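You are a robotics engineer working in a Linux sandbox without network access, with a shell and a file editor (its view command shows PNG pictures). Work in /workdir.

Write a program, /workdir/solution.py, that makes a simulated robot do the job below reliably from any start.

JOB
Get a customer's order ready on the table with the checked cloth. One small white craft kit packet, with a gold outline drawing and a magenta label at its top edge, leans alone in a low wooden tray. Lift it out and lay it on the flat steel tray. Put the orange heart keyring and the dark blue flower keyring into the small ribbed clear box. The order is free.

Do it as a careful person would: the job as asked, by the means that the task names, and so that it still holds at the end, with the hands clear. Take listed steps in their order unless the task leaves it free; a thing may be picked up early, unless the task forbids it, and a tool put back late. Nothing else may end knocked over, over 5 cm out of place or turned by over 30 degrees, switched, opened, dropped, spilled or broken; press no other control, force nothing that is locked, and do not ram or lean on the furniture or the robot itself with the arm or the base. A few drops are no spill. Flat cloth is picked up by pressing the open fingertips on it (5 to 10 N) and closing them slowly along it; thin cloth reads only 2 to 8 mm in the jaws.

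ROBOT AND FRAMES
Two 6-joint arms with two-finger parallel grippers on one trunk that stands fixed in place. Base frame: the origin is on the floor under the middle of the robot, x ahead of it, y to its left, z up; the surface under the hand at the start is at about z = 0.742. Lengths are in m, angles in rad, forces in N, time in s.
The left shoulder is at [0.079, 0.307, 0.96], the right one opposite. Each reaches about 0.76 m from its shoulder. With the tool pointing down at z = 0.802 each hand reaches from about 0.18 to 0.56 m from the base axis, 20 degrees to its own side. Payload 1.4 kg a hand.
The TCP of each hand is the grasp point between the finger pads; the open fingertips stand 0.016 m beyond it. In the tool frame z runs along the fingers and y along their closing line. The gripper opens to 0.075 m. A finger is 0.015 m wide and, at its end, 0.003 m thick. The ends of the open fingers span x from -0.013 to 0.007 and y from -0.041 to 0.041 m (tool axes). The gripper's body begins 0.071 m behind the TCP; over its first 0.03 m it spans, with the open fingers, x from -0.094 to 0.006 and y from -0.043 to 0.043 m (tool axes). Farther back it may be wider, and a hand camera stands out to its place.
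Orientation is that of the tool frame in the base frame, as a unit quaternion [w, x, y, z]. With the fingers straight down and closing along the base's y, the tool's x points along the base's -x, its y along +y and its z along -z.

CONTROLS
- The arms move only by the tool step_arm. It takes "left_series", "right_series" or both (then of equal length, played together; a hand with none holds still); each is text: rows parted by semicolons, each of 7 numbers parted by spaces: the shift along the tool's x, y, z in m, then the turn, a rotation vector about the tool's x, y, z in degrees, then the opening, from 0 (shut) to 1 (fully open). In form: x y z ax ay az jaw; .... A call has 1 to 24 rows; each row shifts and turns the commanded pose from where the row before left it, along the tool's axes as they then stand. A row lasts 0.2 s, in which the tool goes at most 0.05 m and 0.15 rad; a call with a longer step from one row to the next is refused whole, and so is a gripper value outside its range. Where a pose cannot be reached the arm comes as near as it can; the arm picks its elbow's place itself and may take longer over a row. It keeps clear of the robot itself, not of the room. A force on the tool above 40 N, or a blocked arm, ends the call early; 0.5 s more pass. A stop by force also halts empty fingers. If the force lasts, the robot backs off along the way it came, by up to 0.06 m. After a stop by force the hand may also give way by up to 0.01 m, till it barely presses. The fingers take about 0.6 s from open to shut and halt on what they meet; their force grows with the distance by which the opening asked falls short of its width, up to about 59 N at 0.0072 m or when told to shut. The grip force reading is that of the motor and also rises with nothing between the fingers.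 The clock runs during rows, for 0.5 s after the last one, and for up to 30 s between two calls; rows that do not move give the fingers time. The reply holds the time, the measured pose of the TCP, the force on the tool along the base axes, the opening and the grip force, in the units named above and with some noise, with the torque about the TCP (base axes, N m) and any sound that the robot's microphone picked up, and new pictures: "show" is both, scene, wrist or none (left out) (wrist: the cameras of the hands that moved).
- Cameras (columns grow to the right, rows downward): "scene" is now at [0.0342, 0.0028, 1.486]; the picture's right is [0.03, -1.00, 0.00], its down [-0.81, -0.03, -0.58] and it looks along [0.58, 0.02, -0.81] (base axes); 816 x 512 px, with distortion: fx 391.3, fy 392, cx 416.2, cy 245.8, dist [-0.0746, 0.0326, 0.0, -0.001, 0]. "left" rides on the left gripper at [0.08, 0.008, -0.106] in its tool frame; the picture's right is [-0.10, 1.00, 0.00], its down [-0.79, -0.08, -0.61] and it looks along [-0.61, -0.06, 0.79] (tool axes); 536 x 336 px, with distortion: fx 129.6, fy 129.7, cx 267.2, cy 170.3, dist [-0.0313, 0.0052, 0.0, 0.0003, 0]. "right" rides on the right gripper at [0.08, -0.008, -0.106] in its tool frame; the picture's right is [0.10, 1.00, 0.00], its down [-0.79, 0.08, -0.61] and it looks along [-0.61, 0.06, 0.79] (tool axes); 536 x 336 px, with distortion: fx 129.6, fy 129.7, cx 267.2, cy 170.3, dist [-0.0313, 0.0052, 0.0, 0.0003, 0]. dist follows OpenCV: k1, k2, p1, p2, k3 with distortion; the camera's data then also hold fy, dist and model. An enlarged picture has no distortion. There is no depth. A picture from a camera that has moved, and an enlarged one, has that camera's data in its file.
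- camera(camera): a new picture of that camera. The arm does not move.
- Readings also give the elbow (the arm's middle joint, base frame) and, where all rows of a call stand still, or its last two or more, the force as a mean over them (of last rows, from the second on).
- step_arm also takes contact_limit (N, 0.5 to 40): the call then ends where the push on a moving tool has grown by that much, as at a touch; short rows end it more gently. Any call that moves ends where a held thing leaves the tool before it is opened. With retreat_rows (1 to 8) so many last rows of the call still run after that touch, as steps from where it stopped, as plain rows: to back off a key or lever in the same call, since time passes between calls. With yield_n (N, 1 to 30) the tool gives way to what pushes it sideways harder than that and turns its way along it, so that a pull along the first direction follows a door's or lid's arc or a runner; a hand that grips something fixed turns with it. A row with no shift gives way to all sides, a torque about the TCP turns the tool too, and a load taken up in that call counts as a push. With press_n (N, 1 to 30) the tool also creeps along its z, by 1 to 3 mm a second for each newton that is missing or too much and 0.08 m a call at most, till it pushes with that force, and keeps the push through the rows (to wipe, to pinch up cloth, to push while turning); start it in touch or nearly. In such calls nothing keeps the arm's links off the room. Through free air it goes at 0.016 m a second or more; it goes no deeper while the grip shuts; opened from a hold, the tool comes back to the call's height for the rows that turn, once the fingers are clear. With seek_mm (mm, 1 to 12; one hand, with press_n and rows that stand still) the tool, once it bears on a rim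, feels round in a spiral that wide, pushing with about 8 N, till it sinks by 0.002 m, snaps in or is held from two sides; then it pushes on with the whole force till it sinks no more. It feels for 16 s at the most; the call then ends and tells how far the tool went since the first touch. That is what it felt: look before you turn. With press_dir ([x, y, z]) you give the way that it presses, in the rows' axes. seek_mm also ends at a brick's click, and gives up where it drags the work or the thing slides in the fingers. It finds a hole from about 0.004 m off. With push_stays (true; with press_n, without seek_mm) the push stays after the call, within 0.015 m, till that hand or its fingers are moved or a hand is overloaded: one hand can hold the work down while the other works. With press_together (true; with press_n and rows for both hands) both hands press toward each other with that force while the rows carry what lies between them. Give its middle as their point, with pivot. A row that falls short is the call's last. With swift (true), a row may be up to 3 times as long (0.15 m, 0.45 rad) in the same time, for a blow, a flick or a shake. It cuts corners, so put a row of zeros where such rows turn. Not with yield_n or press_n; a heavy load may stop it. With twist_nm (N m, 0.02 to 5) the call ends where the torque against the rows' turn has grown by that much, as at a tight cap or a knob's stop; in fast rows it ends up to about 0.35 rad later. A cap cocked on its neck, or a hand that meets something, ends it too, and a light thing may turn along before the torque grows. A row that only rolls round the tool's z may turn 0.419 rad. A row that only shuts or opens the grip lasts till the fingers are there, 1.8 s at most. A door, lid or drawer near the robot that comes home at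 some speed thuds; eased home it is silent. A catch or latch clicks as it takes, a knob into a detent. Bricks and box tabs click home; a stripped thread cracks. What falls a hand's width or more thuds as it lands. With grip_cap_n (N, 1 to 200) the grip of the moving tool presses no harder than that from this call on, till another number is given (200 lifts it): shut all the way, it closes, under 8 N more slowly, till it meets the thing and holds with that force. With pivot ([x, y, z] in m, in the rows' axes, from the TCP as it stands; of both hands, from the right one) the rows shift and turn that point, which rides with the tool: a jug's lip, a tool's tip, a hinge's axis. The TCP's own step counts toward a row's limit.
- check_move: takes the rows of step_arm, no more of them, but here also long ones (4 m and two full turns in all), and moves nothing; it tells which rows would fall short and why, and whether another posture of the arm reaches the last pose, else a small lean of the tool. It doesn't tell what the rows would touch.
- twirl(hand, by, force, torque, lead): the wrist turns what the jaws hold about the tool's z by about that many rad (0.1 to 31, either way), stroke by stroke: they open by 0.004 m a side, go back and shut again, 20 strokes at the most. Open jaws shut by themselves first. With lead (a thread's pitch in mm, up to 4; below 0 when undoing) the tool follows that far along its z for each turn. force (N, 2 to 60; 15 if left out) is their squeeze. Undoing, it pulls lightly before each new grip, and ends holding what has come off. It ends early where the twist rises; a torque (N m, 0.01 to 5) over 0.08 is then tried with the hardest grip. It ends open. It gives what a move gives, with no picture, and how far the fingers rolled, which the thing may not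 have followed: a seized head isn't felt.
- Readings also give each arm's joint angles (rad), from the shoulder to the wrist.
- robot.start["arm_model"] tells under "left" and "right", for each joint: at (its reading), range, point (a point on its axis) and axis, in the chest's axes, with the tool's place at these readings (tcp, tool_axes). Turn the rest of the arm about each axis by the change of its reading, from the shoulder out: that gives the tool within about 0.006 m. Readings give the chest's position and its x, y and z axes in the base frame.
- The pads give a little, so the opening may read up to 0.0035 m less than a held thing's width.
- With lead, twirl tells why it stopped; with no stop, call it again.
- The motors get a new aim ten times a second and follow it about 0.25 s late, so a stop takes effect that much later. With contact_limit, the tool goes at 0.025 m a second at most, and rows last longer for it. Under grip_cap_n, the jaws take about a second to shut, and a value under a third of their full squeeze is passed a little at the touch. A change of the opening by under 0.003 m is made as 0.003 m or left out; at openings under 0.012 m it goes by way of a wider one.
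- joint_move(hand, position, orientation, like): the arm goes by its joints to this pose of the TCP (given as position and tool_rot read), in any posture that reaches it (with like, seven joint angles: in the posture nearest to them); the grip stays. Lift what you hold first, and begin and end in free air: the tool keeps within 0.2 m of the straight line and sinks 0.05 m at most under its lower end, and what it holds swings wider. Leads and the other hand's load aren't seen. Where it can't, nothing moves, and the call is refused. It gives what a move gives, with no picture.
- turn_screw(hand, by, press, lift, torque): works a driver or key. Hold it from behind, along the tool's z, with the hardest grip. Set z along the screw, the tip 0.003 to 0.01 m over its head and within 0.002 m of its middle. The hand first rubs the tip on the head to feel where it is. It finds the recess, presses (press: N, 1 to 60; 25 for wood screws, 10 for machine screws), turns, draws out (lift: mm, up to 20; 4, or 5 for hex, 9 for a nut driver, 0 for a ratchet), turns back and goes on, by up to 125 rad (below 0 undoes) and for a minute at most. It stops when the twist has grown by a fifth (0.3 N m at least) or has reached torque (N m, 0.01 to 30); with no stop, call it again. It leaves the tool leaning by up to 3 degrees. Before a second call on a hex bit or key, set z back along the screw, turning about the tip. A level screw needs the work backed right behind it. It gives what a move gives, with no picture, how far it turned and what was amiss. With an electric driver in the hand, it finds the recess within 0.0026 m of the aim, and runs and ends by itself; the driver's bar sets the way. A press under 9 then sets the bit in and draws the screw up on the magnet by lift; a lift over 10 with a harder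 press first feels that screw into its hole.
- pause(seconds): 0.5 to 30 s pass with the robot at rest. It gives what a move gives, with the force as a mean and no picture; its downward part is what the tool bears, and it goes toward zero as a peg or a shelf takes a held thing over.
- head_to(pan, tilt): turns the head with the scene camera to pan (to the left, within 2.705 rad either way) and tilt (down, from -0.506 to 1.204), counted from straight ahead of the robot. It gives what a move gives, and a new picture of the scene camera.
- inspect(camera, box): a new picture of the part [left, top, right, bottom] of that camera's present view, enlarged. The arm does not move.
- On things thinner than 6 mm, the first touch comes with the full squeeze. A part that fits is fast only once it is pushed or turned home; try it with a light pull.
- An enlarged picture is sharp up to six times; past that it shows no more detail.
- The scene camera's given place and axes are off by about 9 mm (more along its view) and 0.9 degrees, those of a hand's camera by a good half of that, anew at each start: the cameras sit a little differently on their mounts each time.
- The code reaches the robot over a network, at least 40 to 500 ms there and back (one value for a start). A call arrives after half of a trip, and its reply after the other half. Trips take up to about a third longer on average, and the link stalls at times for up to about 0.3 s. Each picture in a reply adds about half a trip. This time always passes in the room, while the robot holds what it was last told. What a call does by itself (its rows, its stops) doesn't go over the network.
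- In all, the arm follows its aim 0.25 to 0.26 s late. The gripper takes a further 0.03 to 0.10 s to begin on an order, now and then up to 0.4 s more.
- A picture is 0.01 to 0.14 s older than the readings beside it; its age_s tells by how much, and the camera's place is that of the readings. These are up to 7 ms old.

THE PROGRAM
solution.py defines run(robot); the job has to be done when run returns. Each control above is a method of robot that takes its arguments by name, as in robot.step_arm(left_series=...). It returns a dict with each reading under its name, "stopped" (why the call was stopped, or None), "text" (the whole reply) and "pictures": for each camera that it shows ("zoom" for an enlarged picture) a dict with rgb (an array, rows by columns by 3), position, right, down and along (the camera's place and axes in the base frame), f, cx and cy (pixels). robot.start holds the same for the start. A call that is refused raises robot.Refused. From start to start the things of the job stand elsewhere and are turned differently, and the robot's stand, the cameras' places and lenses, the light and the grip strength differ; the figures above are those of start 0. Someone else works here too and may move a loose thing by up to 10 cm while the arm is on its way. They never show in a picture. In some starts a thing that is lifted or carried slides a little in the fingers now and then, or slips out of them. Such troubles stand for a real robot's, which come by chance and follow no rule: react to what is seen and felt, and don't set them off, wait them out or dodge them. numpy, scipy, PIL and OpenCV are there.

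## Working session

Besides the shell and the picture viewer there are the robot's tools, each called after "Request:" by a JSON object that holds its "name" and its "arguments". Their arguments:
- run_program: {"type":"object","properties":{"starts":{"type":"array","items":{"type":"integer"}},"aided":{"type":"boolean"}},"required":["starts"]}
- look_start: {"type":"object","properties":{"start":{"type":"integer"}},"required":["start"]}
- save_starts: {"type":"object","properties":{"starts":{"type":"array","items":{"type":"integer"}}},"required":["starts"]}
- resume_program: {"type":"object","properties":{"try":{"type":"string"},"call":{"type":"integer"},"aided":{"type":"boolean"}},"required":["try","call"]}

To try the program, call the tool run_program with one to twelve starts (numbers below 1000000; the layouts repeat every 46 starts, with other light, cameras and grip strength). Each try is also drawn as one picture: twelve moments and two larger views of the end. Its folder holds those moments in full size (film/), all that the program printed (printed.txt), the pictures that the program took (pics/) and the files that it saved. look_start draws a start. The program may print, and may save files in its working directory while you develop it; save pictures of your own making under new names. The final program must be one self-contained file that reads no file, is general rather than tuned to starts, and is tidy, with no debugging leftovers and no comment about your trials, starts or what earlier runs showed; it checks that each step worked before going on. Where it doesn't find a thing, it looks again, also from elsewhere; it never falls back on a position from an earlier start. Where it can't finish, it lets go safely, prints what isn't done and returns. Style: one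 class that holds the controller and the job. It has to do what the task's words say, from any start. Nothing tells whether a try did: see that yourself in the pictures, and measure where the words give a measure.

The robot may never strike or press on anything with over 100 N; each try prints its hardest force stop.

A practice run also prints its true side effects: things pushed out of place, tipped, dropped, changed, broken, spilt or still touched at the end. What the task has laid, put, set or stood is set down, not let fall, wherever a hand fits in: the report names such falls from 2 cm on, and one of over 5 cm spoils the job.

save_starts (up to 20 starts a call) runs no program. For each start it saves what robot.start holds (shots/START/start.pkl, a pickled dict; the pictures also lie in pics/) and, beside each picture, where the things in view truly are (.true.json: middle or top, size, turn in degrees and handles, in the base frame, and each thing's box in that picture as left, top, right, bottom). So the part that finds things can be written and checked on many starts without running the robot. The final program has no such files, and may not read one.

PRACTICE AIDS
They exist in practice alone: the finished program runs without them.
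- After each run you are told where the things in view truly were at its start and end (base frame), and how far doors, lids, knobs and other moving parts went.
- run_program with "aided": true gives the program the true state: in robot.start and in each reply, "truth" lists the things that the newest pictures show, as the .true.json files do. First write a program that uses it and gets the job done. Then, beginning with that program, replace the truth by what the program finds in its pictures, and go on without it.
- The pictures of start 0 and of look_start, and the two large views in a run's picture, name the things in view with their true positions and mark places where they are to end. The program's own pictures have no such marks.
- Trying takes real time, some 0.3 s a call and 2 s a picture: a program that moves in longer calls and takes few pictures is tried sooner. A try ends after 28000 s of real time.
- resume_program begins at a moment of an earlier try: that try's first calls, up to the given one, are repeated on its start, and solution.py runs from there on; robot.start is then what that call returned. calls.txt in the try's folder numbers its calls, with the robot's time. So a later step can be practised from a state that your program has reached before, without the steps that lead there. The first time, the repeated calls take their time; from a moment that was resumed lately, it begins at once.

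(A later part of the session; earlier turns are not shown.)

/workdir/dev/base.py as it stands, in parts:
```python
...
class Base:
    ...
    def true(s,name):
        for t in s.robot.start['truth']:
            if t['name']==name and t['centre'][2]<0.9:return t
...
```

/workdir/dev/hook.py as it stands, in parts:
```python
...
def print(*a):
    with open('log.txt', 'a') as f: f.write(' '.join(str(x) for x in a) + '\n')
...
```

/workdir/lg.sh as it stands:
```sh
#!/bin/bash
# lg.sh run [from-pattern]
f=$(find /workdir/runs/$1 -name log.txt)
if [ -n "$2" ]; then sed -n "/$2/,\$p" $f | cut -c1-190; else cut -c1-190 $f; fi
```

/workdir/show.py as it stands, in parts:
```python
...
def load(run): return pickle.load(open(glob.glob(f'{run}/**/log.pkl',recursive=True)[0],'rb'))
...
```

```bash
cd /workdir; sed -n 1,330p src/c_job.py
```

```text
# ---------------------------------------------------------------- the controller and the job

HANDS = ("left", "right")
PARKED = {"left": Pose(np.array([0.27, 0.47, 0.98]), pointing_down(0, 0)),
          "right": Pose(np.array([0.2, -0.52, 0.98]), pointing_down(-1.0, 0))}
EDGE_ON = np.array([[1.0, 0, 0], [0, 0, 1], [0, -1, 0]])   # tool axes, in the packet's, that grip its top edge
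TOP_EDGE = np.array([0, -PACKET[1], -PACKET[2] / 2])
LOW_EDGE = np.array([0, PACKET[1], -PACKET[2]])


class Order:
    """Positions are in the frame of the cloth's grid, except for commands, which are in that of the readings."""

    def __init__(self, robot):
        self.robot, self.reading = robot, robot.start
        self.arm = {hand: arm_of(robot.start, hand) for hand in HANDS}
        self.command = {hand: self.read(hand) for hand in HANDS}
        self.opening = dict.fromkeys(HANDS, SPAN)
        self.errors = {hand: np.zeros(15) for hand in HANDS}
        self.mount = carried(view_of(robot.start["pictures"]["right"]), inverse(self.read("right")))
        self.sightings = []
        self.pan = self.scene = self.correction = self.phase = self.tray = None

    # ------------------------------------------------------------ readings and moves

    def call(self, control, **arguments):
        reply = getattr(self.robot, control)(**arguments)
        if "right_position" in reply:
            self.reading = reply
        return reply

    def read(self, hand):
        w, x, y, z = self.reading[hand + "_tool_rot"]
        return Pose(np.array(self.reading[hand + "_position"]), Rotation.from_quat([x, y, z, w]).as_matrix())

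    def joints(self, hand):
        return np.array(self.reading[hand + "_joint angles"])[JOINTS]

    def tool(self, hand):
        return true_tool(self.arm[hand], self.errors[hand], self.joints(hand))

    def joints_for(self, hand, goal, near=None):
        """The joint readings at which the tool truly is at the goal; None if there are none."""
        arm, errors = self.arm[hand], self.errors[hand]
        goal = shifted(goal, -errors[6:9])
        q = posture(arm, goal) if near is None else solve(arm, goal, near + errors[:6])
        return None if q is None else q - errors[:6]

    def ease(self, hand, goal):
        return leeway(self.arm[hand], self.joints_for(hand, goal))

    def play(self, hand, poses, **options):
        """Commands the poses one after the other, in as many rows as the tool and the joints need."""
        arm, rows = self.arm[hand], []
        q = solve(arm, self.command[hand], self.joints(hand))
        for pose in poses:
            start, last, q = self.command[hand], q, solve(arm, pose, self.joints(hand) if q is None else q)
            swing = 0 if q is None or last is None else np.abs(q - last).max()
            count = 1 + int(max(norm(pose.p - start.p) / 0.045, norm(rotvec(start.R.T @ pose.R)) / 0.14, swing / 0.15))
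            for k in range(1, count + 1):
                after = blend(start, pose, k / count)
                step, self.command[hand] = chain(inverse(self.command[hand]), after), after
                rows.append(" ".join(f"{value:.5f}" for value in (*step.p, *np.degrees(rotvec(step.R)),
                                                                  self.opening[hand] / SPAN)))
        for first in range(0, len(rows), 24):
            reply = self.call("step_arm", **{hand + "_series": ";".join(rows[first:first + 24])}, **options)
            if reply["stopped"] or "out of reach" in reply["text"]:
                self.command[hand] = self.read(hand)
                raise RuntimeError(f"the {hand} hand was stopped: {reply['stopped'] or 'out of reach'}")

    def follow(self, hand, goals, pace=0.04):
        """Moves along straight lines through the goals, with each joint led by as much as it trails."""
        arm, here, q = self.arm[hand], self.tool(hand), self.joints(hand)
        commanded = solve(arm, self.command[hand], q)
        lead, poses = np.zeros(6) if commanded is None else np.clip(commanded - q, -4 * SLACK, 4 * SLACK), []
        for goal in goals:
            count = 1 + int(max(norm(goal.p - here.p) / pace, norm(rotvec(here.R.T @ goal.R)) / 0.13))
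            for k in range(1, count + 1):
                last, q = q, self.joints_for(hand, blend(here, goal, k / count), q)
                if q is None:
                    raise RuntimeError(f"the {hand} hand can't reach that far")
                way = np.sign(q - last)
                lead = np.where((np.abs(q - last) > 0.0025) & (way * lead < SLACK), way * SLACK, lead)
                poses.append(forward(arm, np.clip(q + lead, arm.limits[:, 0] + 0.01, arm.limits[:, 1] - 0.01))[0])
            here = goal
        self.play(hand, poses)

    def settle(self, hand, goal, within=0.0015, pace=0.04):
        """Moves straight to the goal and corrects until the tool is there."""
        for _ in range(4):
            self.follow(hand, [goal], pace)
            here = self.tool(hand)
            if norm(goal.p - here.p) < within and norm(rotvec(here.R.T @ goal.R)) < 0.02:
                break

    def travel(self, hand, goal):
        """Moves to the goal by turning the joints evenly, never lower than the straight line."""
        start, end, low = self.joints(hand), self.joints_for(hand, goal), self.tool(hand).p[2]
        if leeway(self.arm[hand], end) < -0.05:
            raise RuntimeError(f"the {hand} hand can't reach that far")
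        parts = np.linspace(0, 1, 2 + int(np.abs(end - start).max() / 0.1))[1:]
        poses = [true_tool(self.arm[hand], self.errors[hand], start + part * (end - start)) for part in parts]
        floors = low + parts * (goal.p[2] - low)
        self.follow(hand, [shifted(pose, max(0, floor - pose.p[2]) * UP) for pose, floor in zip(poses, floors)])

    def rise(self, hand, z):
        here = self.tool(hand)
        if here.p[2] < z - 0.005:
            self.follow(hand, [shifted(here, (z - here.p[2]) * UP)])

    def grip(self, hand, opening, force=20):
        """Sets the fingers and returns how far apart they come to rest."""
        self.opening[hand] = min(opening, SPAN)
        self.play(hand, [self.command[hand]], grip_cap_n=force)
        return self.reading[hand + "_opening"]

    def park(self, hand):
        if norm(self.tool(hand).p - PARKED[hand].p) > 0.05:
            self.rise(hand, TABLE + 0.13)
            self.travel(hand, PARKED[hand])

    # ------------------------------------------------------------ looking

    def enlarged(self, camera, view, correction, centres, half):
        """A picture of the cubes about the centres, from the camera whose true view and correction are given."""
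        corners = np.reshape(centres, (-1, 1, 3)) + half * (2 * np.array(list(np.ndindex(2, 2, 2))) - 1)
        pixels, size = project(view, corners.reshape(-1, 3)), np.array(view.rgb.shape[1::-1])
        low = np.clip(pixels.min(0), 0, size - 40)
        high = np.clip(pixels.max(0), low + 40, size)
        reply = self.call("inspect", camera=camera, box=[int(value) for value in (*low, *high)])
        return carried(view_of(reply["pictures"]["zoom"]), correction)

    def scene_look(self, centre, half):
        return self.enlarged("scene", self.scene, self.correction, centre, half)

    def aim_head(self, pan):
        """Turns the head and finds the true pose of its camera from the cloth."""
        self.pan, nominal = None, view_of(self.call("head_to", pan=pan, tilt=0.95)["pictures"]["scene"])
        centre = np.array([0.56, -0.15, TABLE])
        view = self.enlarged("scene", nominal, Pose(np.zeros(3), np.eye(3)), centre, [0.22, 0.22, 0])
        found = register(view, centre, 0.22, self.phase)
        if found is None:
            raise RuntimeError("the checked cloth isn't in sight")
        self.phase, self.correction = found[1], chain(found[0], inverse(view))
        self.pan, self.scene = pan, carried(nominal, self.correction)

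    def sight(self):
        """Takes a picture with the right hand; returns its view and its correction, and notes where it is."""
        nominal, q = view_of(self.call("camera", camera="right")["pictures"]["right"]), self.joints("right")
        view = nominal._replace(**true_camera(self.arm["right"], self.errors["right"], q, self.mount)._asdict())
        ahead = view.p[:2] + 0.08 * view.R[:2, 2]
        centre = np.clip(ahead, self.tray[:2] + [-0.05, -0.3], self.tray[:2] + [0.02, -0.2])
        found = register(view, centre, 0.16, self.phase, self.tool("right").p)
        if found is not None:
            view = found[0]
            self.sightings.append((q, view))
        return view, chain(view, inverse(nominal)), found is not None

    def hand_look(self, centre, half):
        """An enlarged picture from the right hand, which also refines the errors of its readings."""
        view, correction, sure = self.sight()
        if sure:
            self.errors["right"] = fit_errors(self.arm["right"], self.mount, self.sightings, self.errors["right"])
        return self.enlarged("right", view, correction, centre, half)

    def calibrate(self):
        """Shows the cloth to the right hand from several sides and works out the errors of its readings."""
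        down = [((-0.08, -0.22, 0.13), pointing_down(1.0, 0.1)), ((-0.04, -0.28, 0.14), pointing_down(0.6, 0.5)),
                ((-0.04, -0.28, 0.14), pointing_down(-0.6, 0.5)), ((-0.08, -0.22, 0.13), pointing_down(-1.0, 0.1))]
        level = [((-0.04, -0.2, 0.16), packet_axes(0.4, 0.4) @ EDGE_ON),
                 ((-0.04, -0.12, 0.18), packet_axes(0.95, 0.35) @ EDGE_ON),
                 ((-0.06, -0.07, 0.16), packet_axes(0.1, 0.5) @ EDGE_ON)]
        places = self.see_small_things()[1]
        for offset, R in level[::-1] + down[::-1]:
            self.travel("right", Pose(lying(self.tray).p + offset, R))
            self.sight()
        if len(self.sightings) < 4:
            raise RuntimeError("the right hand doesn't see enough of the cloth")
        errors = fit_errors(self.arm["right"], self.mount, self.sightings)
        views = [view._replace(**true_camera(self.arm["right"], errors, q, self.mount)._asdict())
                 for q, view in self.sightings]
        errors[6:8] += CHECK * squares_off(views, places)
        self.errors["right"] = errors

    def see_tray(self):
        centre = np.array([0.5, 0.03, TABLE])
        tray = find_tray(self.scene_look(centre, [0.24, 0.22, 0]), self.phase, centre, 0.14)
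        if tray is None:
            raise RuntimeError("the steel tray isn't in sight")
        self.tray = tray

    def prepare(self):
        self.see_tray()
        self.calibrate()

    # ------------------------------------------------------------ the keyrings

    def see_small_things(self):
        """The box, and the places of the keyrings (None for one that doesn't lie on the cloth)."""
        self.park("right")
        centre = lying(self.tray).p + [-0.02, -0.24, 0]
        view = self.scene_look(centre, [0.2, 0.24, 0.01])
        box = find_box(view, self.phase, centre, 0.18)
        if box is None:
            raise RuntimeError("the clear box isn't in sight")
        places = {charm.name: find_charm(view, charm, centre, 0.26) for charm in (HEART, FLOWER)}
        return box, {name: place for name, place in places.items()
                     if place is not None and gap_to(box, BOX, [lying(place).p]) > 0}

    def holding(self):
        return self.opening["right"] == 0 and self.grip("right", 0, 25) > 0.003

    def choose_pinch(self, charm, place, blocks):
        """The pinch that the arm reaches easily and that keeps the open fingers off the blocks."""
        def merit(pinch):
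            pose = chain(lying(place), pinch[0])
            points = placed(pose, hand_points(pinch[1] + 0.02))
            room = sum(min(gap_to(*block, points), 0.012) for block in blocks)
            ease = min(self.ease("right", pose), self.ease("right", shifted(pose, 0.08 * UP)))
            return pinch[2] + 60 * room + ease_merit(ease)

        return max(pinches(charm), key=merit)[:2]

    def pick_charm(self, charm, place, blocks):
        """Takes a keyring off the cloth; returns its outline in the tool frame."""
        for _ in range(3):
            pinch, width = self.choose_pinch(charm, place, blocks)
            self.opening["right"] = width + 0.02
            self.travel("right", shifted(chain(lying(place), pinch), 0.07 * UP))
            expected = place
            place = find_charm(self.hand_look(lying(place).p, [0.05, 0.05, 0]), charm, place, 0.09)
            if place is None:
                raise RuntimeError(f"the {charm.name} isn't where it was")
            if norm(place[:2] - expected[:2]) < 0.01 and abs(wrap(place[2] - expected[2], 2 * np.pi)) < 0.25:
                break
        goal = chain(lying(place), pinch)
        self.settle("right", shifted(goal, 0.014 * UP))
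        self.settle("right", shifted(goal, -0.002 * UP), 0.003, 0.006)
        if abs(self.grip("right", 0) - width) > 0.009:
            self.grip("right", width + 0.02)
            raise RuntimeError(f"the fingers missed the {charm.name}")
        return placed(chain(inverse(self.tool("right")), lying(place)), charm_points(charm))

    def choose_drop(self, box, load, opening):
        """The pose low in the box that leaves room at its walls, is easily reached and keeps the load level."""
        def merit(drop):
            ease = min(self.ease("right", drop[0]), self.ease("right", shifted(drop[0], 0.06 * UP)))
            return 100 * min(drop[1], 0.007) - 10 * np.ptp(load @ drop[0].R[2]) + ease_merit(ease)

        return max(drops(box, load, opening), key=merit)[0]

    def look_into(self, box):
        return self.hand_look(lying(box).p + 0.02 * UP, [0.08, 0.08, 0.02])

    def drop_charm(self, load, box):
        """Lets the held keyring go low in the box; returns where the box stands."""
        opening = self.reading["right_opening"] + 0.007
        self.rise("right", self.tool("right").p[2] + 0.075)
        for _ in range(3):
            self.travel("right", shifted(self.choose_drop(box, load, opening), 0.062 * UP))
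            view, expected = self.look_into(box), box
            box = find_box(view, self.phase, expected, 0.03)
            if box is None:
                box = find_box(view, self.phase, expected, 0.12)
            if box is None:
                raise RuntimeError("the clear box isn't where it was")
            if norm(box[:2] - expected[:2]) < 0.015:
                break
        goal = self.choose_drop(box, load, opening)
        self.settle("right", shifted(goal, 0.05 * UP), 0.002)
        self.follow("right", [goal], 0.012)
        if norm(self.tool("right").p - goal.p) > 0.009:
            raise RuntimeError("the keyring catches on the box")
        self.grip("right", opening)
        self.follow("right", [shifted(goal, 0.08 * UP)], 0.015)
        return box

    def put_back(self, pose):
        """Sets a held keyring down where it was taken."""
        self.rise("right", pose.p[2] + 0.075)
        self.travel("right", shifted(pose, 0.075 * UP))
        self.settle("right", shifted(pose, 0.002 * UP), 0.004, 0.02)
        self.grip("right", self.reading["right_opening"] + 0.012)

    def stow(self, charm):
        box, places = self.see_small_things()
        place = places.pop(charm.name, None)
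        if place is None:
            self.opening["right"] = SPAN
            self.travel("right", shifted(self.choose_drop(box, np.zeros((1, 3)), 0.04), 0.1 * UP))
        else:
            beyond = (np.r_[self.tray[0] + TRAY[0] + 0.3, place[1], 0], (0.3, 0.5, 0.5))
            others = [(np.r_[placed(lying(other), [0.008, 0, 0])[:2], other[2]], (0.032, 0.022, 0.008))
                      for other in places.values()]
            load = self.pick_charm(charm, place, [(box, BOX), (self.tray, TRAY), beyond] + others)
            taken = self.tool("right")
            try:
                box = self.drop_charm(load, box)
            finally:
                if self.holding():
                    self.put_back(taken)
        if not shows_in_box(self.look_into(box), charm, box):
            raise RuntimeError(f"the {charm.name} doesn't show in the box")

    # ------------------------------------------------------------ the packet

    def see_packet(self, guesses=(), ties=None):
        """The packet's pose, looked for about the guesses or else all around the trays; None if it doesn't show."""
        if guesses:
            view = self.scene_look([placed(guess, np.r_[LABEL, BORDER]) for guess in guesses], 0.025)
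        else:
            view = self.scene_look(lying(self.tray).p + [0, 0.12, 0.08], [0.2, 0.28, 0.03])
        return find_packet(view, guesses, ties)

    def push_up(self, packet):
        """The left hand pushes the packet's lower half in until its top edge stands clear, and stays there."""
        heading = packet_angles(packet)[0]
        rest, inward = placed(packet, TOP_EDGE), spin(heading) @ [-1, 0, 0]
        finger = hung(placed(packet, [-0.006, 0.075, 0]), [0, 0, TIP], pointing_down(heading - np.pi / 2, 0.26))
        floor = placed(packet, LOW_EDGE)[2]

        def ties(pose):
            corners = placed(pose, LOW_EDGE + [[PACKET[0], 0, 0], [-PACKET[0], 0, 0]])
            return np.r_[500 * (corners[:, 2] - floor), 200 * (placed(inverse(pose), rest)[2] - TOP_EDGE[2])]

        self.opening["left"] = 0
        self.travel("left", shifted(finger, 0.12 * UP))
        self.follow("left", [shifted(finger, 0.03 * UP)])
        self.follow("left", [finger], 0.01)
```

```bash
cd /workdir; sed -n 331,800p src/c_job.py
```

```text
        pushed, wanted = 0, 0.035
        while pushed < 0.1:
            pushed += wanted
            self.follow("left", [shifted(finger, pushed * inward)], 0.008)
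            feet = [placed(packet, LOW_EDGE) + share * wanted * inward for share in (0, 0.4, 0.8, 1.2)]
            packet = self.see_packet([hung(foot, LOW_EDGE, packet_axes(heading, np.arctan2(
                (rest - foot)[2], (rest - foot) @ inward))) for foot in feet], ties)
            if packet is None:
                raise RuntimeError("the packet isn't in sight beside the left hand")
            wanted = 0.75 * (0.05 - norm(placed(packet, TOP_EDGE) - rest))
            if wanted < 0.007:
                return packet
        raise RuntimeError("the packet doesn't slide up its support")

    def take_packet(self, packet):
        """The right hand takes the packet by its top edge; returns the tool's pose in the packet's frame."""
        packet = self.push_up(packet)
        hold = Pose(TOP_EDGE + [0.01, 0.011, 0], spin(np.radians(-10)) @ EDGE_ON)
        axes = packet_axes(packet_angles(packet)[0], np.radians(15))
        goal = chain(hung(placed(packet, TOP_EDGE), TOP_EDGE, axes), hold)
        self.opening["right"] = 0.055
        self.travel("right", Pose(goal.p + [-0.08, -0.18, 0.02], spin(-0.6) @ goal.R))
        self.follow("right", [shifted(goal, -0.05 * goal.R[:, 2])])
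        self.settle("right", shifted(goal, -0.03 * goal.R[:, 2]), 0.002)
        self.settle("right", goal, 0.002, 0.01)
        self.grip("right", 0, 25)
        away, outward = self.tool("left"), axes[:, 1] * [1, 1, 0]
        self.follow("left", [shifted(away, [-0.03, 0, 0.12] + 0.06 * outward)], 0.015)
        self.park("left")
        if not self.holding():
            raise RuntimeError("the fingers missed the packet")
        return self.see_hold(hold)

    def see_hold(self, hold):
        """How the packet sits in the right hand; as given if the camera can't tell."""
        packet = self.see_packet([chain(self.tool("right"), inverse(hold))])
        return hold if packet is None else chain(inverse(packet), self.tool("right"))

    def lay_packet(self, hold):
        tray = lying(self.tray)
        way = [((0.015, 0.2, 0.218), 90, 10), ((-0.015, 0.15, 0.218), 60, 10), ((-0.03, 0.08, 0.213), 30, 12),
               ((-0.025, -0.005, 0.198), 0, 18)]
        self.follow("right", [chain(Pose(tray.p + at, packet_axes(*np.radians(angles))), hold) for at, *angles in way], 0.025)
        foot = placed(tray, [PACKET[1] - 0.006, 0, TRAY[2] - 0.001])
        leaning = hung(foot, LOW_EDGE, packet_axes(self.tray[2], np.radians(25)))
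        for height in (0.06, 0.02):
            self.settle("right", chain(shifted(leaning, height * UP), hold), 0.004, 0.025)
            hold = self.see_hold(hold)
        self.settle("right", chain(leaning, hold), 0.003, 0.008)

        def lowered(part, opening):
            packet = hung(foot, LOW_EDGE, packet_axes(self.tray[2], np.radians(25 - 20.5 * part)))
            R = packet_axes(self.tray[2], np.radians(25 + 25 * part))
            edge = placed(packet, [hold.p[0], -PACKET[1], -PACKET[2]])
            return Pose(edge + R @ [0, 0.011, opening / 2], R @ spin(np.radians(-10 + 15 * part)) @ EDGE_ON)

        for opening in (0.02, 0.035, 0.05):
            self.opening["right"] = opening
            self.follow("right", [lowered(0, opening)], 0.004)
        self.follow("right", [lowered(part, 0.05) for part in np.linspace(0.1, 1, 10)], 0.01)
        self.follow("right", [shifted(lowered(1, 0.05), [-0.025, 0, 0.003])], 0.005)

    def serve_packet(self):
        self.park("right")
        self.see_tray()
        packet = self.see_packet()
        if packet is None:
            raise RuntimeError("the packet isn't in sight")
        packet = self.see_packet([packet]) or packet
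        if packet_angles(packet)[1] < 0.5:
            raise RuntimeError("the packet doesn't lean")
        self.lay_packet(self.take_packet(packet))
        self.park("right")
        self.see_packet()

    # ------------------------------------------------------------ the job

    def attempt(self, step, *arguments):
        """Tries a step a few times, with the head turned another way each time; tells whether it got done."""
        for pan in (0, 0, -0.2, 0.2, 0)[:TRIES]:
            try:
                if pan != self.pan:
                    self.park("right")
                    self.aim_head(pan)
                step(*arguments)
                return True
            except (RuntimeError, self.robot.Refused) as setback:
                print("Setback:", setback)
        return False

    def fulfil(self):
        global TRIES
        TRIES = 5
        if self.attempt(self.prepare):
            if "k" in MODE:
                for charm in (HEART, FLOWER):
                    self.attempt(self.stow, charm)
            TRIES = 1
            if "p" in MODE and not self.attempt(self.serve_packet):
                self.call("pause", seconds=2)
                self.note("failed")
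        self.note("end")


def run(robot):
    Order(robot).fulfil()
```

```bash
cd /workdir; cat ed.py show.py mont.py; ls runs/012_start6 runs/012_start6/*| head -40
```

```text
class F:
    def __init__(s,p): s.p='/workdir/'+p;s.t=open(s.p).read()
    def rep(s,a,b):
        assert s.t.count(a)==1,(s.t.count(a),a);s.t=s.t.replace(a,b);return s
    def cut(s,a,b,new):
        "replace from start of a up to (not including) b"
        i=s.t.index(a);j=s.t.index(b,i+1) if b else len(s.t);s.t=s.t[:i]+new+s.t[j:];return s
    def save(s): open(s.p,'w').write(s.t)
import sys,pickle,glob,cv2,numpy as np
from mont import mont
def load(run): return pickle.load(open(glob.glob(f'{run}/**/log.pkl',recursive=True)[0],'rb'))
if __name__=='__main__':
    # show.py cols scale tags(comma) runs...
    ims=[];lab=[]
    for run in sys.argv[4:]:
        for e in load(run):
            if e['tag'] in sys.argv[3].split(',') or sys.argv[3]=='all':
                for c,p in e['pics'].items(): ims.append(p['rgb'][:,:,::-1].copy());lab.append(run.split('start')[-1]+' '+e['tag'])
    mont(ims,int(sys.argv[1]),'/tmp/m.png',float(sys.argv[2]),lab)
import sys,cv2,numpy as np
def mont(files,cols,out,scale=1.0,labels=None):
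    ims=[cv2.imread(f) if isinstance(f,str) else f for f in files]
    h=max(i.shape[0] for i in ims); w=max(i.shape[1] for i in ims)
    rows=(len(ims)+cols-1)//cols
    M=np.zeros((rows*h,cols*w,3),np.uint8)
    for k,i in enumerate(ims):
        i=i.copy()
        if labels: cv2.putText(i,str(labels[k]),(5,20),0,0.7,(0,255,255),2)
        M[k//cols*h:k//cols*h+i.shape[0],k%cols*w:k%cols*w+i.shape[1]]=i
    if scale!=1: M=cv2.resize(M,None,fx=scale,fy=scale,interpolation=cv2.INTER_AREA if scale<1 else cv2.INTER_CUBIC)
    cv2.imwrite(out,M)
if __name__=='__main__':
    mont(sys.argv[4:],int(sys.argv[2]),sys.argv[1],float(sys.argv[3]),[f.split('/')[-1][:12] if 'shots' not in f else f.split('/')[1] for f in sys.argv[4:]])
runs/012_start6/calls.txt
runs/012_start6/film.png
runs/012_start6/log.pkl
runs/012_start6/log.txt
runs/012_start6/printed.txt
runs/012_start6/solution.py

runs/012_start6:
calls.txt
film
film.png
log.pkl
log.txt
pics
printed.txt
solution.py

runs/012_start6/film:
00_0s.png
01_13s.png
02_35s.png
03_51s.png
04_68s.png
05_85s.png
06_105s.png
07_122s.png
08_141s.png
09_157s.png
10_191s.png
11_206s.png

runs/012_start6/pics:
000_left.json
000_left.png
000_right.json
000_right.png
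000_scene.json
000_scene.png
002_scene.json
002_scene.png
```

View /workdir/runs/012_start2/film.png

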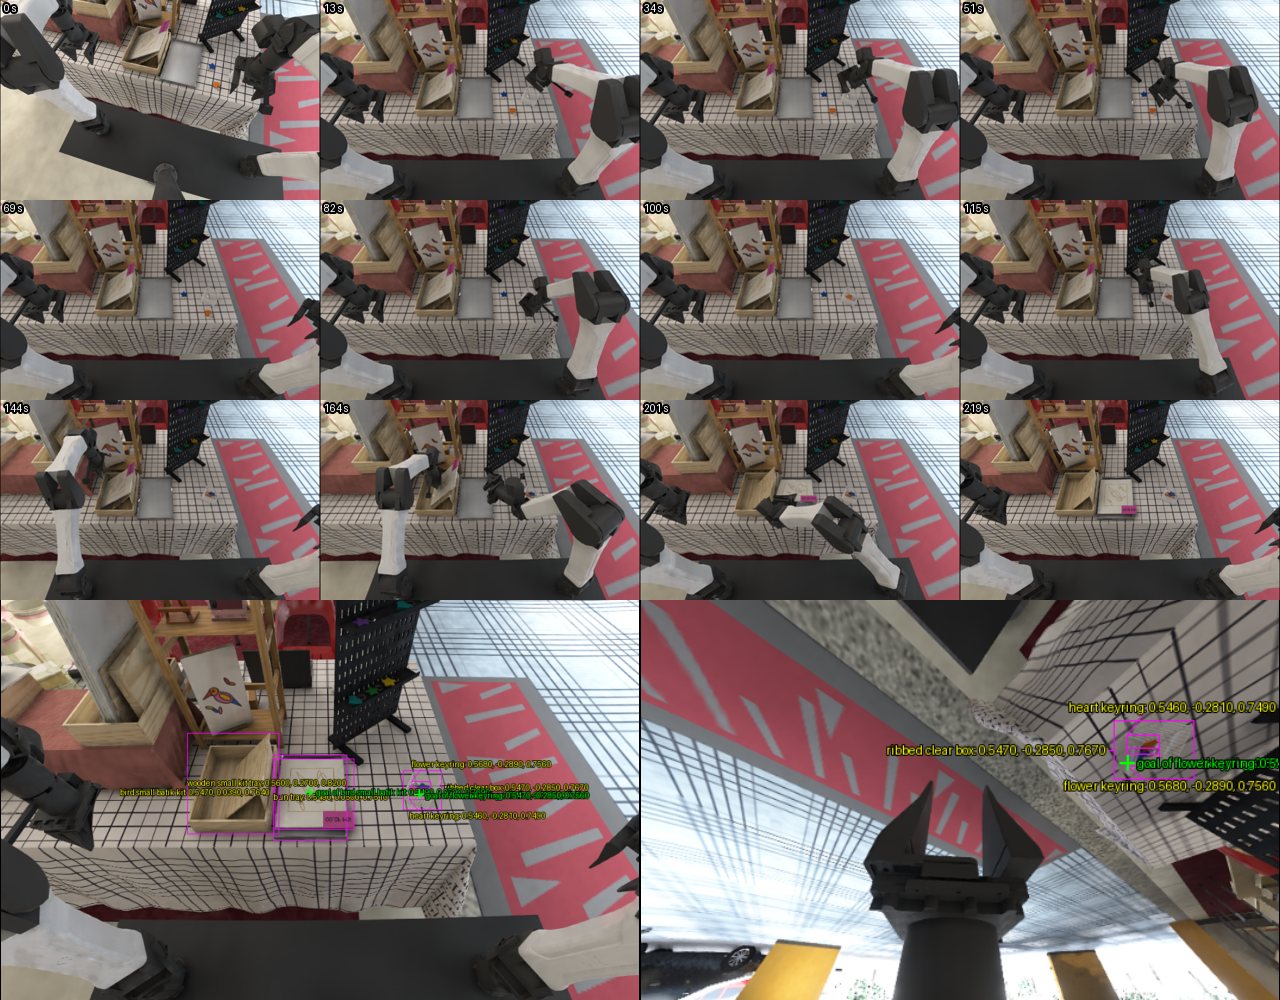

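```bash
cd /workdir; ./lg.sh 012_start6 | head -120
```

```text
1 3s follow<travel<park r [ 201.3 -520.9  982.3] F [ 3. -3.  2.] open 74.9 0N  
   find_tray [512.  -2.   0.]
   find_box [ 439.  -259.    10.4]
   find_charm heart[ 386.3 -159.3  153.6]
   find_charm flower[ 551.2 -168.7   16. ]
6 14s follow<travel<calibrate r [ 476.7 -330.3  928.6] F [1. 1. 2.] open 74.9 0N  
7 16s follow<travel<calibrate r [449.7 -73.1 899.5] F [ 0. -0.  2.] open 74.9 0N  
9 20s follow<travel<calibrate r [ 470.8 -122.2  920.9] F [-3.  1.  4.] open 74.9 0N  
11 22s follow<travel<calibrate r [ 472.1 -201.3  900.7] F [ 2. -1.  4.] open 74.9 0N  
13 28s follow<travel<calibrate r [ 436.5 -217.6  875.8] F [-6. -2. -2.] open 74.9 0N  
14 30s follow<travel<calibrate r [ 432.  -222.2  872. ] F [-6. -1. -1.] open 74.9 0N  
16 32s follow<travel<calibrate r [ 470.8 -281.4  881.7] F [6. 3. 0.] open 74.9 0N  
18 35s follow<travel<calibrate r [ 473.7 -283.2  883.4] F [ 1. -0.  0.] open 74.9 0N  
20 37s follow<travel<calibrate r [ 432.9 -220.1  871.8] F [-7. -1. -1.] open 74.9 0N  
   fit_errors n7 dq [ 0.3 -0.7  0.5 -4.2  1.1  1.7] base [-6.  -1.5  1.1] cam [-1.  -0.1  0.1] [-10.2  -3.6  16.5] res [0.5 3.1 1.1] last [ 0.1 -1.2  0.2]
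   find_charm None
   find_charm flower[ 549.7 -168.1   16. ]
   find_charm heart[ 387.6 -159.5  151.3]
   find_charm flower[ 553.4 -169.2   16. ]
   find_charm heart[ 385.7 -158.9  153.6]
   find_charm flower[ 550.4 -168.1   13.8]
   find_charm heart[ 386.8 -159.3  155.8]
   find_charm flower[ 551.7 -168.6   16. ]
   find_charm None
   find_charm flower[ 549.2 -170.4   16. ]
   find_charm heart[ 385.4 -160.2  153.6]
   find_charm flower[ 550.1 -168.9   16. ]
   find_charm heart[ 384.6 -157.7  153.6]
   find_charm flower[ 549.6 -167.    90.3]
   squares_off [ 0. -0.]
22 44s follow<travel<park r [ 224.1 -512.3  972.2] F [ 1.  0. -2.] open 74.9 0N  
23 45s follow<travel<park r [ 199.9 -519.8  979.9] F [ 4. -4.  0.] open 74.9 0N  
   find_box [ 439.  -259.    10.4]
   find_charm heart[ 386.3 -159.3  151.3]
   find_charm flower[ 551.3 -168.7   16. ]
25 50s follow<travel<pick_charm r [ 380.1 -154.6  830.2] F [ 1. -0.  1.] open 63.0 0N  
   fit_errors n8 dq [ 0.4 -0.8  0.6 -4.2  1.2  1.8] base [-5.8 -1.4  1.1] cam [-0.9 -0.1  0.1] [-10.3  -4.1  16.9] res [0.7 2.7 1. ] last [-0.  -0.  -0.3]
   find_charm heart[ 387.2 -159.5  151.3]
28 52s follow<settle<pick_charm r [ 378.5 -155.5  772.3] F [2. 0. 1.] open 63.0 0N  
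29 53s follow<settle<pick_charm r [ 379.3 -156.   771.4] F [ 2.  2. -2.] open 63.0 0N  
30 54s follow<settle<pick_charm r [ 380.5 -155.6  774.9] F [-1.  0. -4.] open 63.0 0N  
31 55s follow<settle<pick_charm r [ 381.2 -155.8  774.2] F [-5. -2.  1.] open 63.0 0N  
   settled [ 1.1 -0.3  0.8] [-0.1  0.  -0.3] q [ 27.  30. 118.  24. 107.  52.]
32 56s follow<settle<pick_charm r [ 379.4 -156.3  759.1] F [0. 0. 4.] open 63.0 0N  
   settled [-0.7 -0.7  1.7] [-0.1  0.2 -0.3] q [ 27.  32. 119.  21. 107.  52.]
33 58s grip<pick_charm<stow r [ 380.  -156.5  759.4] F [2. 2. 3.] open 42.9 20N  
34 60s follow<rise<drop_charm r [ 381.2 -156.   836.3] F [-1.  0. -2.] open 42.9 20N  
35 62s follow<travel<drop_charm r [ 439.2 -258.4  840.1] F [-6. -1. -0.] open 42.9 20N  
   fit_errors n9 dq [ 0.3 -0.6  0.5 -4.3  1.2  1.8] base [-6.6 -1.6  1.4] cam [-1.  -0.2  0.1] [-10.3  -3.8  16.8] res [0.4 2.9 1. ] last [ 0.   0.  -0.2]
   find_box [ 440. -256.    6.]
38 67s follow<settle<drop_charm r [ 439.7 -257.9  826.4] F [ 4.  0. -1.] open 42.9 21N  
   settled [-0.4 -1.  -1.6] [-0.2  0.4  0.1] q [ 1. 34. 96. 54. 91. 83.]
39 68s follow<drop_charm<stow r [ 439.2 -258.1  777. ] F [-3.  0.  1.] open 42.9 20N  
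40 70s grip<drop_charm<stow r [ 439.4 -258.1  776.9] F [0. 0. 2.] open 49.9 0N  
41 72s follow<drop_charm<stow r [ 439.3 -257.7  856.9] F [-4.  0. -2.] open 49.9 0N  
   fit_errors n10 dq [ 0.3 -0.5  0.3 -4.3  1.   1.7] base [-6.6 -2.3  1.8] cam [-0.9 -0.   0.1] [-10.2  -2.8  16.1] res [1.  4.2 1.3] last [ 0.4 -0.1  0.2]
   shows_in_box True
44 73s follow<rise<park r [ 439.7 -258.3  872.5] F [-1.  1. -2.] open 49.9 0N  
45 77s follow<travel<park r [ 200.  -519.1  978.2] F [ 2. -2.  0.] open 49.9 0N  
   find_box [ 439.  -258.    10.1]
   find_charm heart[ 442.9 -260.5   96.3]
   find_charm flower[ 551.2 -168.8   16. ]
47 85s follow<travel<pick_charm r [ 543.4 -167.5  829.8] F [-7. -2.  0.] open 49.9 0N  
   fit_errors n11 dq [ 0.3  0.1 -0.5 -4.   1.2  1.7] base [-9.6 -2.7  2. ] cam [-0.9 -0.1  0.1] [-9.9 -3.5 16.4] res [1.7 3.6 1.2] last [-0.3 -0.2 -0.1]
   find_charm flower[ 552.3 -168.3   18.3]
50 87s follow<settle<pick_charm r [ 548.7 -165.5  770.7] F [-1.  0.  1.] open 49.9 0N  
51 88s follow<settle<pick_charm r [ 541.8 -169.   767.7] F [-10.  -2.   0.] open 49.9 0N  
52 89s follow<settle<pick_charm r [ 549.1 -168.2  772.9] F [-3.  0. -1.] open 49.9 0N  
53 90s follow<settle<pick_charm r [ 549.6 -168.6  777.4] F [ 1.  2. -0.] open 49.9 0N  
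   settled [ 3.2 -0.2  4.3] [ 0.2 -0.7 -0.3] q [14. 65. 50. 56. 92. 13.]
54 91s follow<settle<pick_charm r [ 546.7 -168.4  763.6] F [8. 3. 5.] open 49.9 0N  
55 92s follow<settle<pick_charm r [ 546.6 -168.5  762.9] F [ 2. -1.  6.] open 49.9 0N  
56 93s follow<settle<pick_charm r [ 547.  -167.6  763.1] F [-4. -1.  9.] open 49.9 0N  
57 94s follow<settle<pick_charm r [ 547.  -167.6  763.1] F [-2. -1.  9.] open 49.9 0N  
   settled [0.6 0.7 6. ] [ 0.2 -0.1  0.3] q [15. 66. 51. 55. 92. 12.]
58 97s grip<pick_charm<stow r [ 550.3 -164.   765. ] F [-2. -0.  7.] open 0.0 15N  
59 98s grip<pick_charm<stow r [ 550.6 -180.9  765.8] F [-4. -4.  9.] open 50.6 0N  
Setback: the fingers missed the dark blue flower keyring
60 100s follow<rise<park r [ 544.5 -174.3  856. ] F [10.  2.  1.] open 50.6 0N  
61 105s follow<travel<park r [ 200.5 -519.   983.1] F [ 2. -4.  2.] open 50.6 0N  
   find_box [ 439.  -258.    10.1]
   find_charm heart[ 442.9 -260.5   96.3]
   find_charm flower[ 554.2 -169.7   18.3]
63 113s follow<travel<pick_charm r [ 550.  -166.1  830. ] F [7. 1. 0.] open 50.6 0N  
   fit_errors n12 dq [ 0.2  0.3 -0.6 -4.   1.1  1.7] base [-10.   -1.9   2. ] cam [-0.9 -0.2  0.1] [-9.9 -3.7 16. ] res [1.7 3.9 1.2] last [-0.2 -0.6 -0.1]
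   find_charm flower[ 555.  -169.6   18.3]
66 115s follow<settle<pick_charm r [ 548.6 -169.4  773. ] F [-8. -2.  0.] open 50.6 0N  
   settled [-0.5  0.2 -0.1] [-0.1  0.2 -0.2] q [14. 66. 49. 58. 92. 12.]
67 116s follow<settle<pick_charm r [ 549.8 -168.8  762.9] F [1. 0. 3.] open 50.6 0N  
68 117s follow<settle<pick_charm r [ 549.4 -169.7  762.9] F [5. 1. 6.] open 50.6 0N  
69 118s follow<settle<pick_charm r [ 549.6 -169.7  762.7] F [-9. -2.  7.] open 50.6 0N  
70 119s follow<settle<pick_charm r [ 549.8 -169.6  763. ] F [-0.  0.  8.] open 50.6 0N  
   settled [0.6 0.  5.9] [ 0.2 -0.1 -0.1] q [14. 67. 50. 55. 92. 12.]
71 122s grip<pick_charm<stow r [ 552.5 -166.9  763.6] F [-6. -1.  7.] open 0.0 22N  
72 123s grip<pick_charm<stow r [ 552.9 -181.8  764.4] F [-1. -2.  8.] open 51.2 0N  
Setback: the fingers missed the dark blue flower keyring
73 125s follow<rise<park r [ 543.8 -175.1  847.8] F [ 9.  2. -2.] open 51.5 0N  
74 130s follow<travel<park r [ 200.4 -517.1  982.5] F [ 3. -5.  2.] open 51.5 0N  
   find_box [ 439.  -259.    10.5]
   find_charm heart[ 443.  -260.5   96.3]
   find_charm flower[ 556.7 -170.2  306.3]
78 141s follow<travel<pick_charm r [ 556.8 -166.4  830.2] F [-12.  -5.   0.] open 51.5 0N  
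   fit_errors n13 dq [ 0.1 -0.2 -0.1 -4.   1.1  1.7] base [-8.8 -1.7  1.9] cam [-0.9 -0.1  0.1] [-10.4  -3.6  16.9] res [2.  3.3 1.1] last [ 0.  -0.4  0.1]
   find_charm flower[ 557.9 -170.3  306.3]
81 143s follow<settle<pick_charm r [ 559.  -169.3  773. ] F [-1.  0.  2.] open 51.5 0N  
82 144s follow<settle<pick_charm r [ 558.1 -169.6  771.7] F [-8. -3. -0.] open 51.5 0N  
83 145s follow<settle<pick_charm r [ 557.6 -170.6  771.5] F [-1. -0. -1.] open 51.5 0N  
84 146s follow<settle<pick_charm r [ 558.3 -170.1  772.8] F [ 6.  3. -1.] open 51.5 0N  
   settled [ 0.5  0.1 -0.7] [-0.1  0.1  0.2] q [ 16.  61.  59.  50. 106.  48.]
85 147s follow<settle<pick_charm r [ 557.3 -170.4  759.8] F [-3. -0.  4.] open 51.5 0N  
   settled [-0.5 -0.2  2.4] [ 0.  -0.2  0.2] q [ 16.  62.  62.  47. 106.  48.]
86 148s grip<pick_charm<stow r [ 557.3 -170.9  759.9] F [-2. -0.  4.] open 39.4 19N  
87 150s follow<rise<drop_charm r [ 558.1 -170.7  832.7] F [ 9.  4. -1.] open 39.4 19N  
88 153s follow<travel<drop_charm r [ 435.1 -259.1  837.1] F [5. 1. 0.] open 39.4 20N  
   fit_errors n14 dq [ 0.2 -0.  -0.3 -4.1  1.1  1.6] base [-8.8 -1.9  1.7] cam [-0.9 -0.2  0.1] [-10.3  -3.4  16.2] res [1.4 3.3 1.1] last [0.2 0.2 0.2]
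   find_box [ 442. -257.    0.]
91 155s follow<settle<drop_charm r [ 436.4 -257.6  822.6] F [-0. -0.  2.] open 39.4 19N  
92 156s follow<settle<drop_charm r [ 436.7 -256.9  825.6] F [ 3.  1. -2.] open 39.4 20N  
   settled [-0.2  0.1  1. ] [-0.1  0.3  0. ] q [  6.  32. 100.  41.  90.   5.]
93 157s follow<drop_charm<stow r [ 437.9 -258.1  772.6] F [-1. -0.  3.] open 39.4 20N  
```

```bash
cd /workdir; for r in runs/01[012]_*; do echo $r $(grep -h "grip<pick_charm" $r/log.txt | sed 's/.*open //' | tr '\n' ';'); done; ./lg.sh 012_start7 | grep -v "fit_errors\|settle<" | sed -n 28,90p; python3 - <<'E'
import json
for t in json.load(open('/workdir/shots/7/pics/000_scene.true.json')):
    print(t)
E
```

```text
runs/010_start0
runs/011_start1 0.1 0N ;54.5 0N ;38.6 16N ;37.7 16N ;39.4 16N ;
runs/011_start13 33.6 17N ;26.3 16N ;
runs/011_start15 42.9 17N ;0.0 0N ;53.4 0N ;
runs/011_start22 42.9 16N ;
runs/011_start4 42.9 20N ;
runs/011_start7 42.9 18N ;
runs/012_start13 43.1 17N ;37.2 17N ;
runs/012_start2 0.0 42N ;62.5 0N ;43.0 17N ;31.5 16N ;
runs/012_start3 42.9 17N ;39.7 19N ;
runs/012_start4 42.9 20N ;0.0 1N ;51.2 0N ;0.0 4N ;50.6 0N ;39.4 16N ;
runs/012_start5 43.0 16N ;38.1 17N ;
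runs/012_start6 42.9 20N ;0.0 15N ;50.6 0N ;0.0 22N ;51.2 0N ;39.4 19N ;
runs/012_start7 42.9 16N ;0.0 0N ;50.9 0N ;0.0 47N ;50.5 0N ;0.8 0N ;50.5 0N ;47.7 0N stops so far: 1, the hardest at 40 N stopped in row 1 (right hand): the force on the tool passed its limit at 40 N (the readings are from after the stop); the commanded pose is now the measured one;10.6 0N stops so far: 1, the hardest at 40 N stopped in row 1 (right hand): the held thing left the tool; the commanded pose is now the measured one;
runs/012_start8 43.0 17N ;39.9 19N ;
   find_charm flower[577.1 -34.9  64.2]
   squares_off [ 0. -0.]
22 47s follow<travel<park r [ 281.9 -498.1  966.3] F [ 5. -4.  2.] open 75.0 0N  
23 49s follow<travel<park r [ 197.  -518.5  979. ] F [ 2. -3.  2.] open 75.0 0N  
   find_box [ 454.  -232.     2.2]
   find_charm heart[451.9 -79.8 176.5]
   find_charm flower[580.4 -37.9 349.9]
25 56s follow<travel<pick_charm r [445.9 -78.8 830.7] F [-4. -3.  1.] open 63.1 0N  
   find_charm heart[452.6 -79.3 176.5]
   settled [-0.5  0.2  0.8] [-0.   0.   0.4] q [30. 48. 83. 38. 98. 35.]
   settled [-0.4  0.7  2.6] [ 0.2 -0.2 -0.2] q [30. 50. 84. 36. 98. 36.]
32 64s grip<pick_charm<stow r [445.8 -79.7 759.2] F [-3. -2.  3.] open 42.9 16N  
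33 65s follow<rise<drop_charm r [444.7 -81.  834.9] F [ 4.  2. -2.] open 42.9 16N  
34 70s follow<travel<drop_charm r [ 448.5 -234.3  832.9] F [ 4.  1. -0.] open 42.9 16N  
   find_box [ 452.  -231.     6.6]
   settled [ 0.4 -0.9 -0.2] [ 0.1 -0.   0.3] q [10. 43. 82. 53. 92.  6.]
38 76s follow<drop_charm<stow r [ 448.6 -232.2  772.3] F [-6. -1.  2.] open 42.9 16N  
39 77s grip<drop_charm<stow r [ 447.7 -232.3  771.5] F [-0.  1.  1.] open 50.0 0N  
40 79s follow<drop_charm<stow r [ 450.1 -231.8  852.8] F [-0. -0. -2.] open 50.0 0N  
   shows_in_box True
43 81s follow<rise<park r [ 451.5 -232.2  872.9] F [-2. -1. -3.] open 50.0 0N  
44 84s follow<travel<park r [ 198.4 -520.5  980.2] F [ 4. -5.  3.] open 50.0 0N  
   find_box [ 455. -233.    1.]
   find_charm heart[ 455.3 -234.1  185.6]
   find_charm flower[580.4 -37.8 349.9]
46 94s follow<travel<pick_charm r [ 579.5 -156.1  854.7] F [-10.  -3.  -1.] open 50.0 0N  
47 95s follow<travel<pick_charm r [572.6 -45.3 828.7] F [-3. -2.  1.] open 50.0 0N  
   find_charm flower[580.4 -37.5 352.2]
   settled [ 2.2 -1.   2.7] [ 0.  -0.5 -0.1] q [ 25.  62.  61.  27.  80. -15.]
   settled [1.8 0.2 0.9] [ 0.2 -0.3 -0.2] q [ 25.  64.  61.  24.  80. -15.]
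56 106s grip<pick_charm<stow r [576.4 -42.9 760.8] F [-1. -0.  3.] open 0.0 0N  
57 108s grip<pick_charm<stow r [567.3 -36.8 759. ] F [3. 3. 5.] open 50.9 0N  
Setback: the fingers missed the dark blue flower keyring
58 109s follow<rise<park r [571.9 -40.6 870. ] F [-8. -3. -3.] open 51.1 0N  
59 115s follow<travel<park r [ 308.2 -509.3  970.7] F [ 5. -4.  2.] open 51.1 0N  
60 116s follow<travel<park r [ 195.2 -516.9  983.4] F [-0.  0. -0.] open 51.1 0N  
   find_box [ 455. -233.    1.]
   find_charm heart[ 455.4 -234.2  185.6]
   find_charm flower[599.7 -25.2  16. ]
62 125s follow<travel<pick_charm r [ 603.9 -158.9  858.7] F [-11.  -2.  -1.] open 51.1 0N  
63 126s follow<travel<pick_charm r [595.4 -33.  830.3] F [-13.  -5.  -1.] open 51.1 0N  
   find_charm flower[599.5 -24.6  18.3]
   settled [0.9 1.6 1.6] [ 0.1 -0.4  0.2] q [ 22.  72.  43.  37.  61. -41.]
   settled [-0.5  0.1  2.3] [ 0.3 -0.2 -0.3] q [ 22.  72.  45.  34.  61. -40.]
71 137s grip<pick_charm<stow r [600.  -37.3 759.2] F [3. 1. 2.] open 0.0 47N  
72 138s grip<pick_charm<stow r [602.7 -36.9 758.7] F [4. 0. 1.] open 50.5 0N  
Setback: the fingers missed the dark blue flower keyring
73 140s follow<rise<park r [599.4 -33.7 875. ] F [-10.  -4.   0.] open 50.5 0N  
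74 145s follow<travel<park r [ 283.1 -524.   975.9] F [ 5. -6.  2.] open 50.5 0N  
75 147s follow<travel<park r [ 199.7 -519.6  979.6] F [ 3. -3.  1.] open 50.5 0N  
   find_box [ 454.  -232.     2.2]
   find_charm heart[ 455.4 -234.   185.6]
   find_charm flower[602.2  -6.9 359. ]
79 159s follow<travel<pick_charm r [ 599.  -193.2  866.5] F [-9. -2. -1.] open 50.5 0N  
80 160s follow<travel<pick_charm r [595.2 -14.5 830.3] F [-12.  -5.   0.] open 50.5 0N  
   find_charm flower[601.5  -6.8 356.8]
   settled [-0.3  0.   0.2] [ 0.1  0.1 -0.2] q [ 26.  65.  58.  19.  75. -17.]
   settled [ 8.3 -0.5  9.9] [ 0.9 -1.7 -0.3] q [ 25.  66.  58.  16.  75. -17.]
89 173s grip<pick_charm<stow r [604.2  -7.8 763.7] F [-5. -3.  6.] open 0.8 0N  
90 174s grip<pick_charm<stow r [611.2 -13.8 764.7] F [-4. -3.  6.] open 50.5 0N  
Setback: the fingers missed the dark blue flower keyring
91 176s follow<rise<park r [607.3  -8.7 872.2] F [-0. -0. -3.] open 50.7 0N  
92 181s follow<travel<park r [ 321.2 -520.9  963.8] F [ 4. -3.  1.] open 50.7 0N  
time_s
things
```

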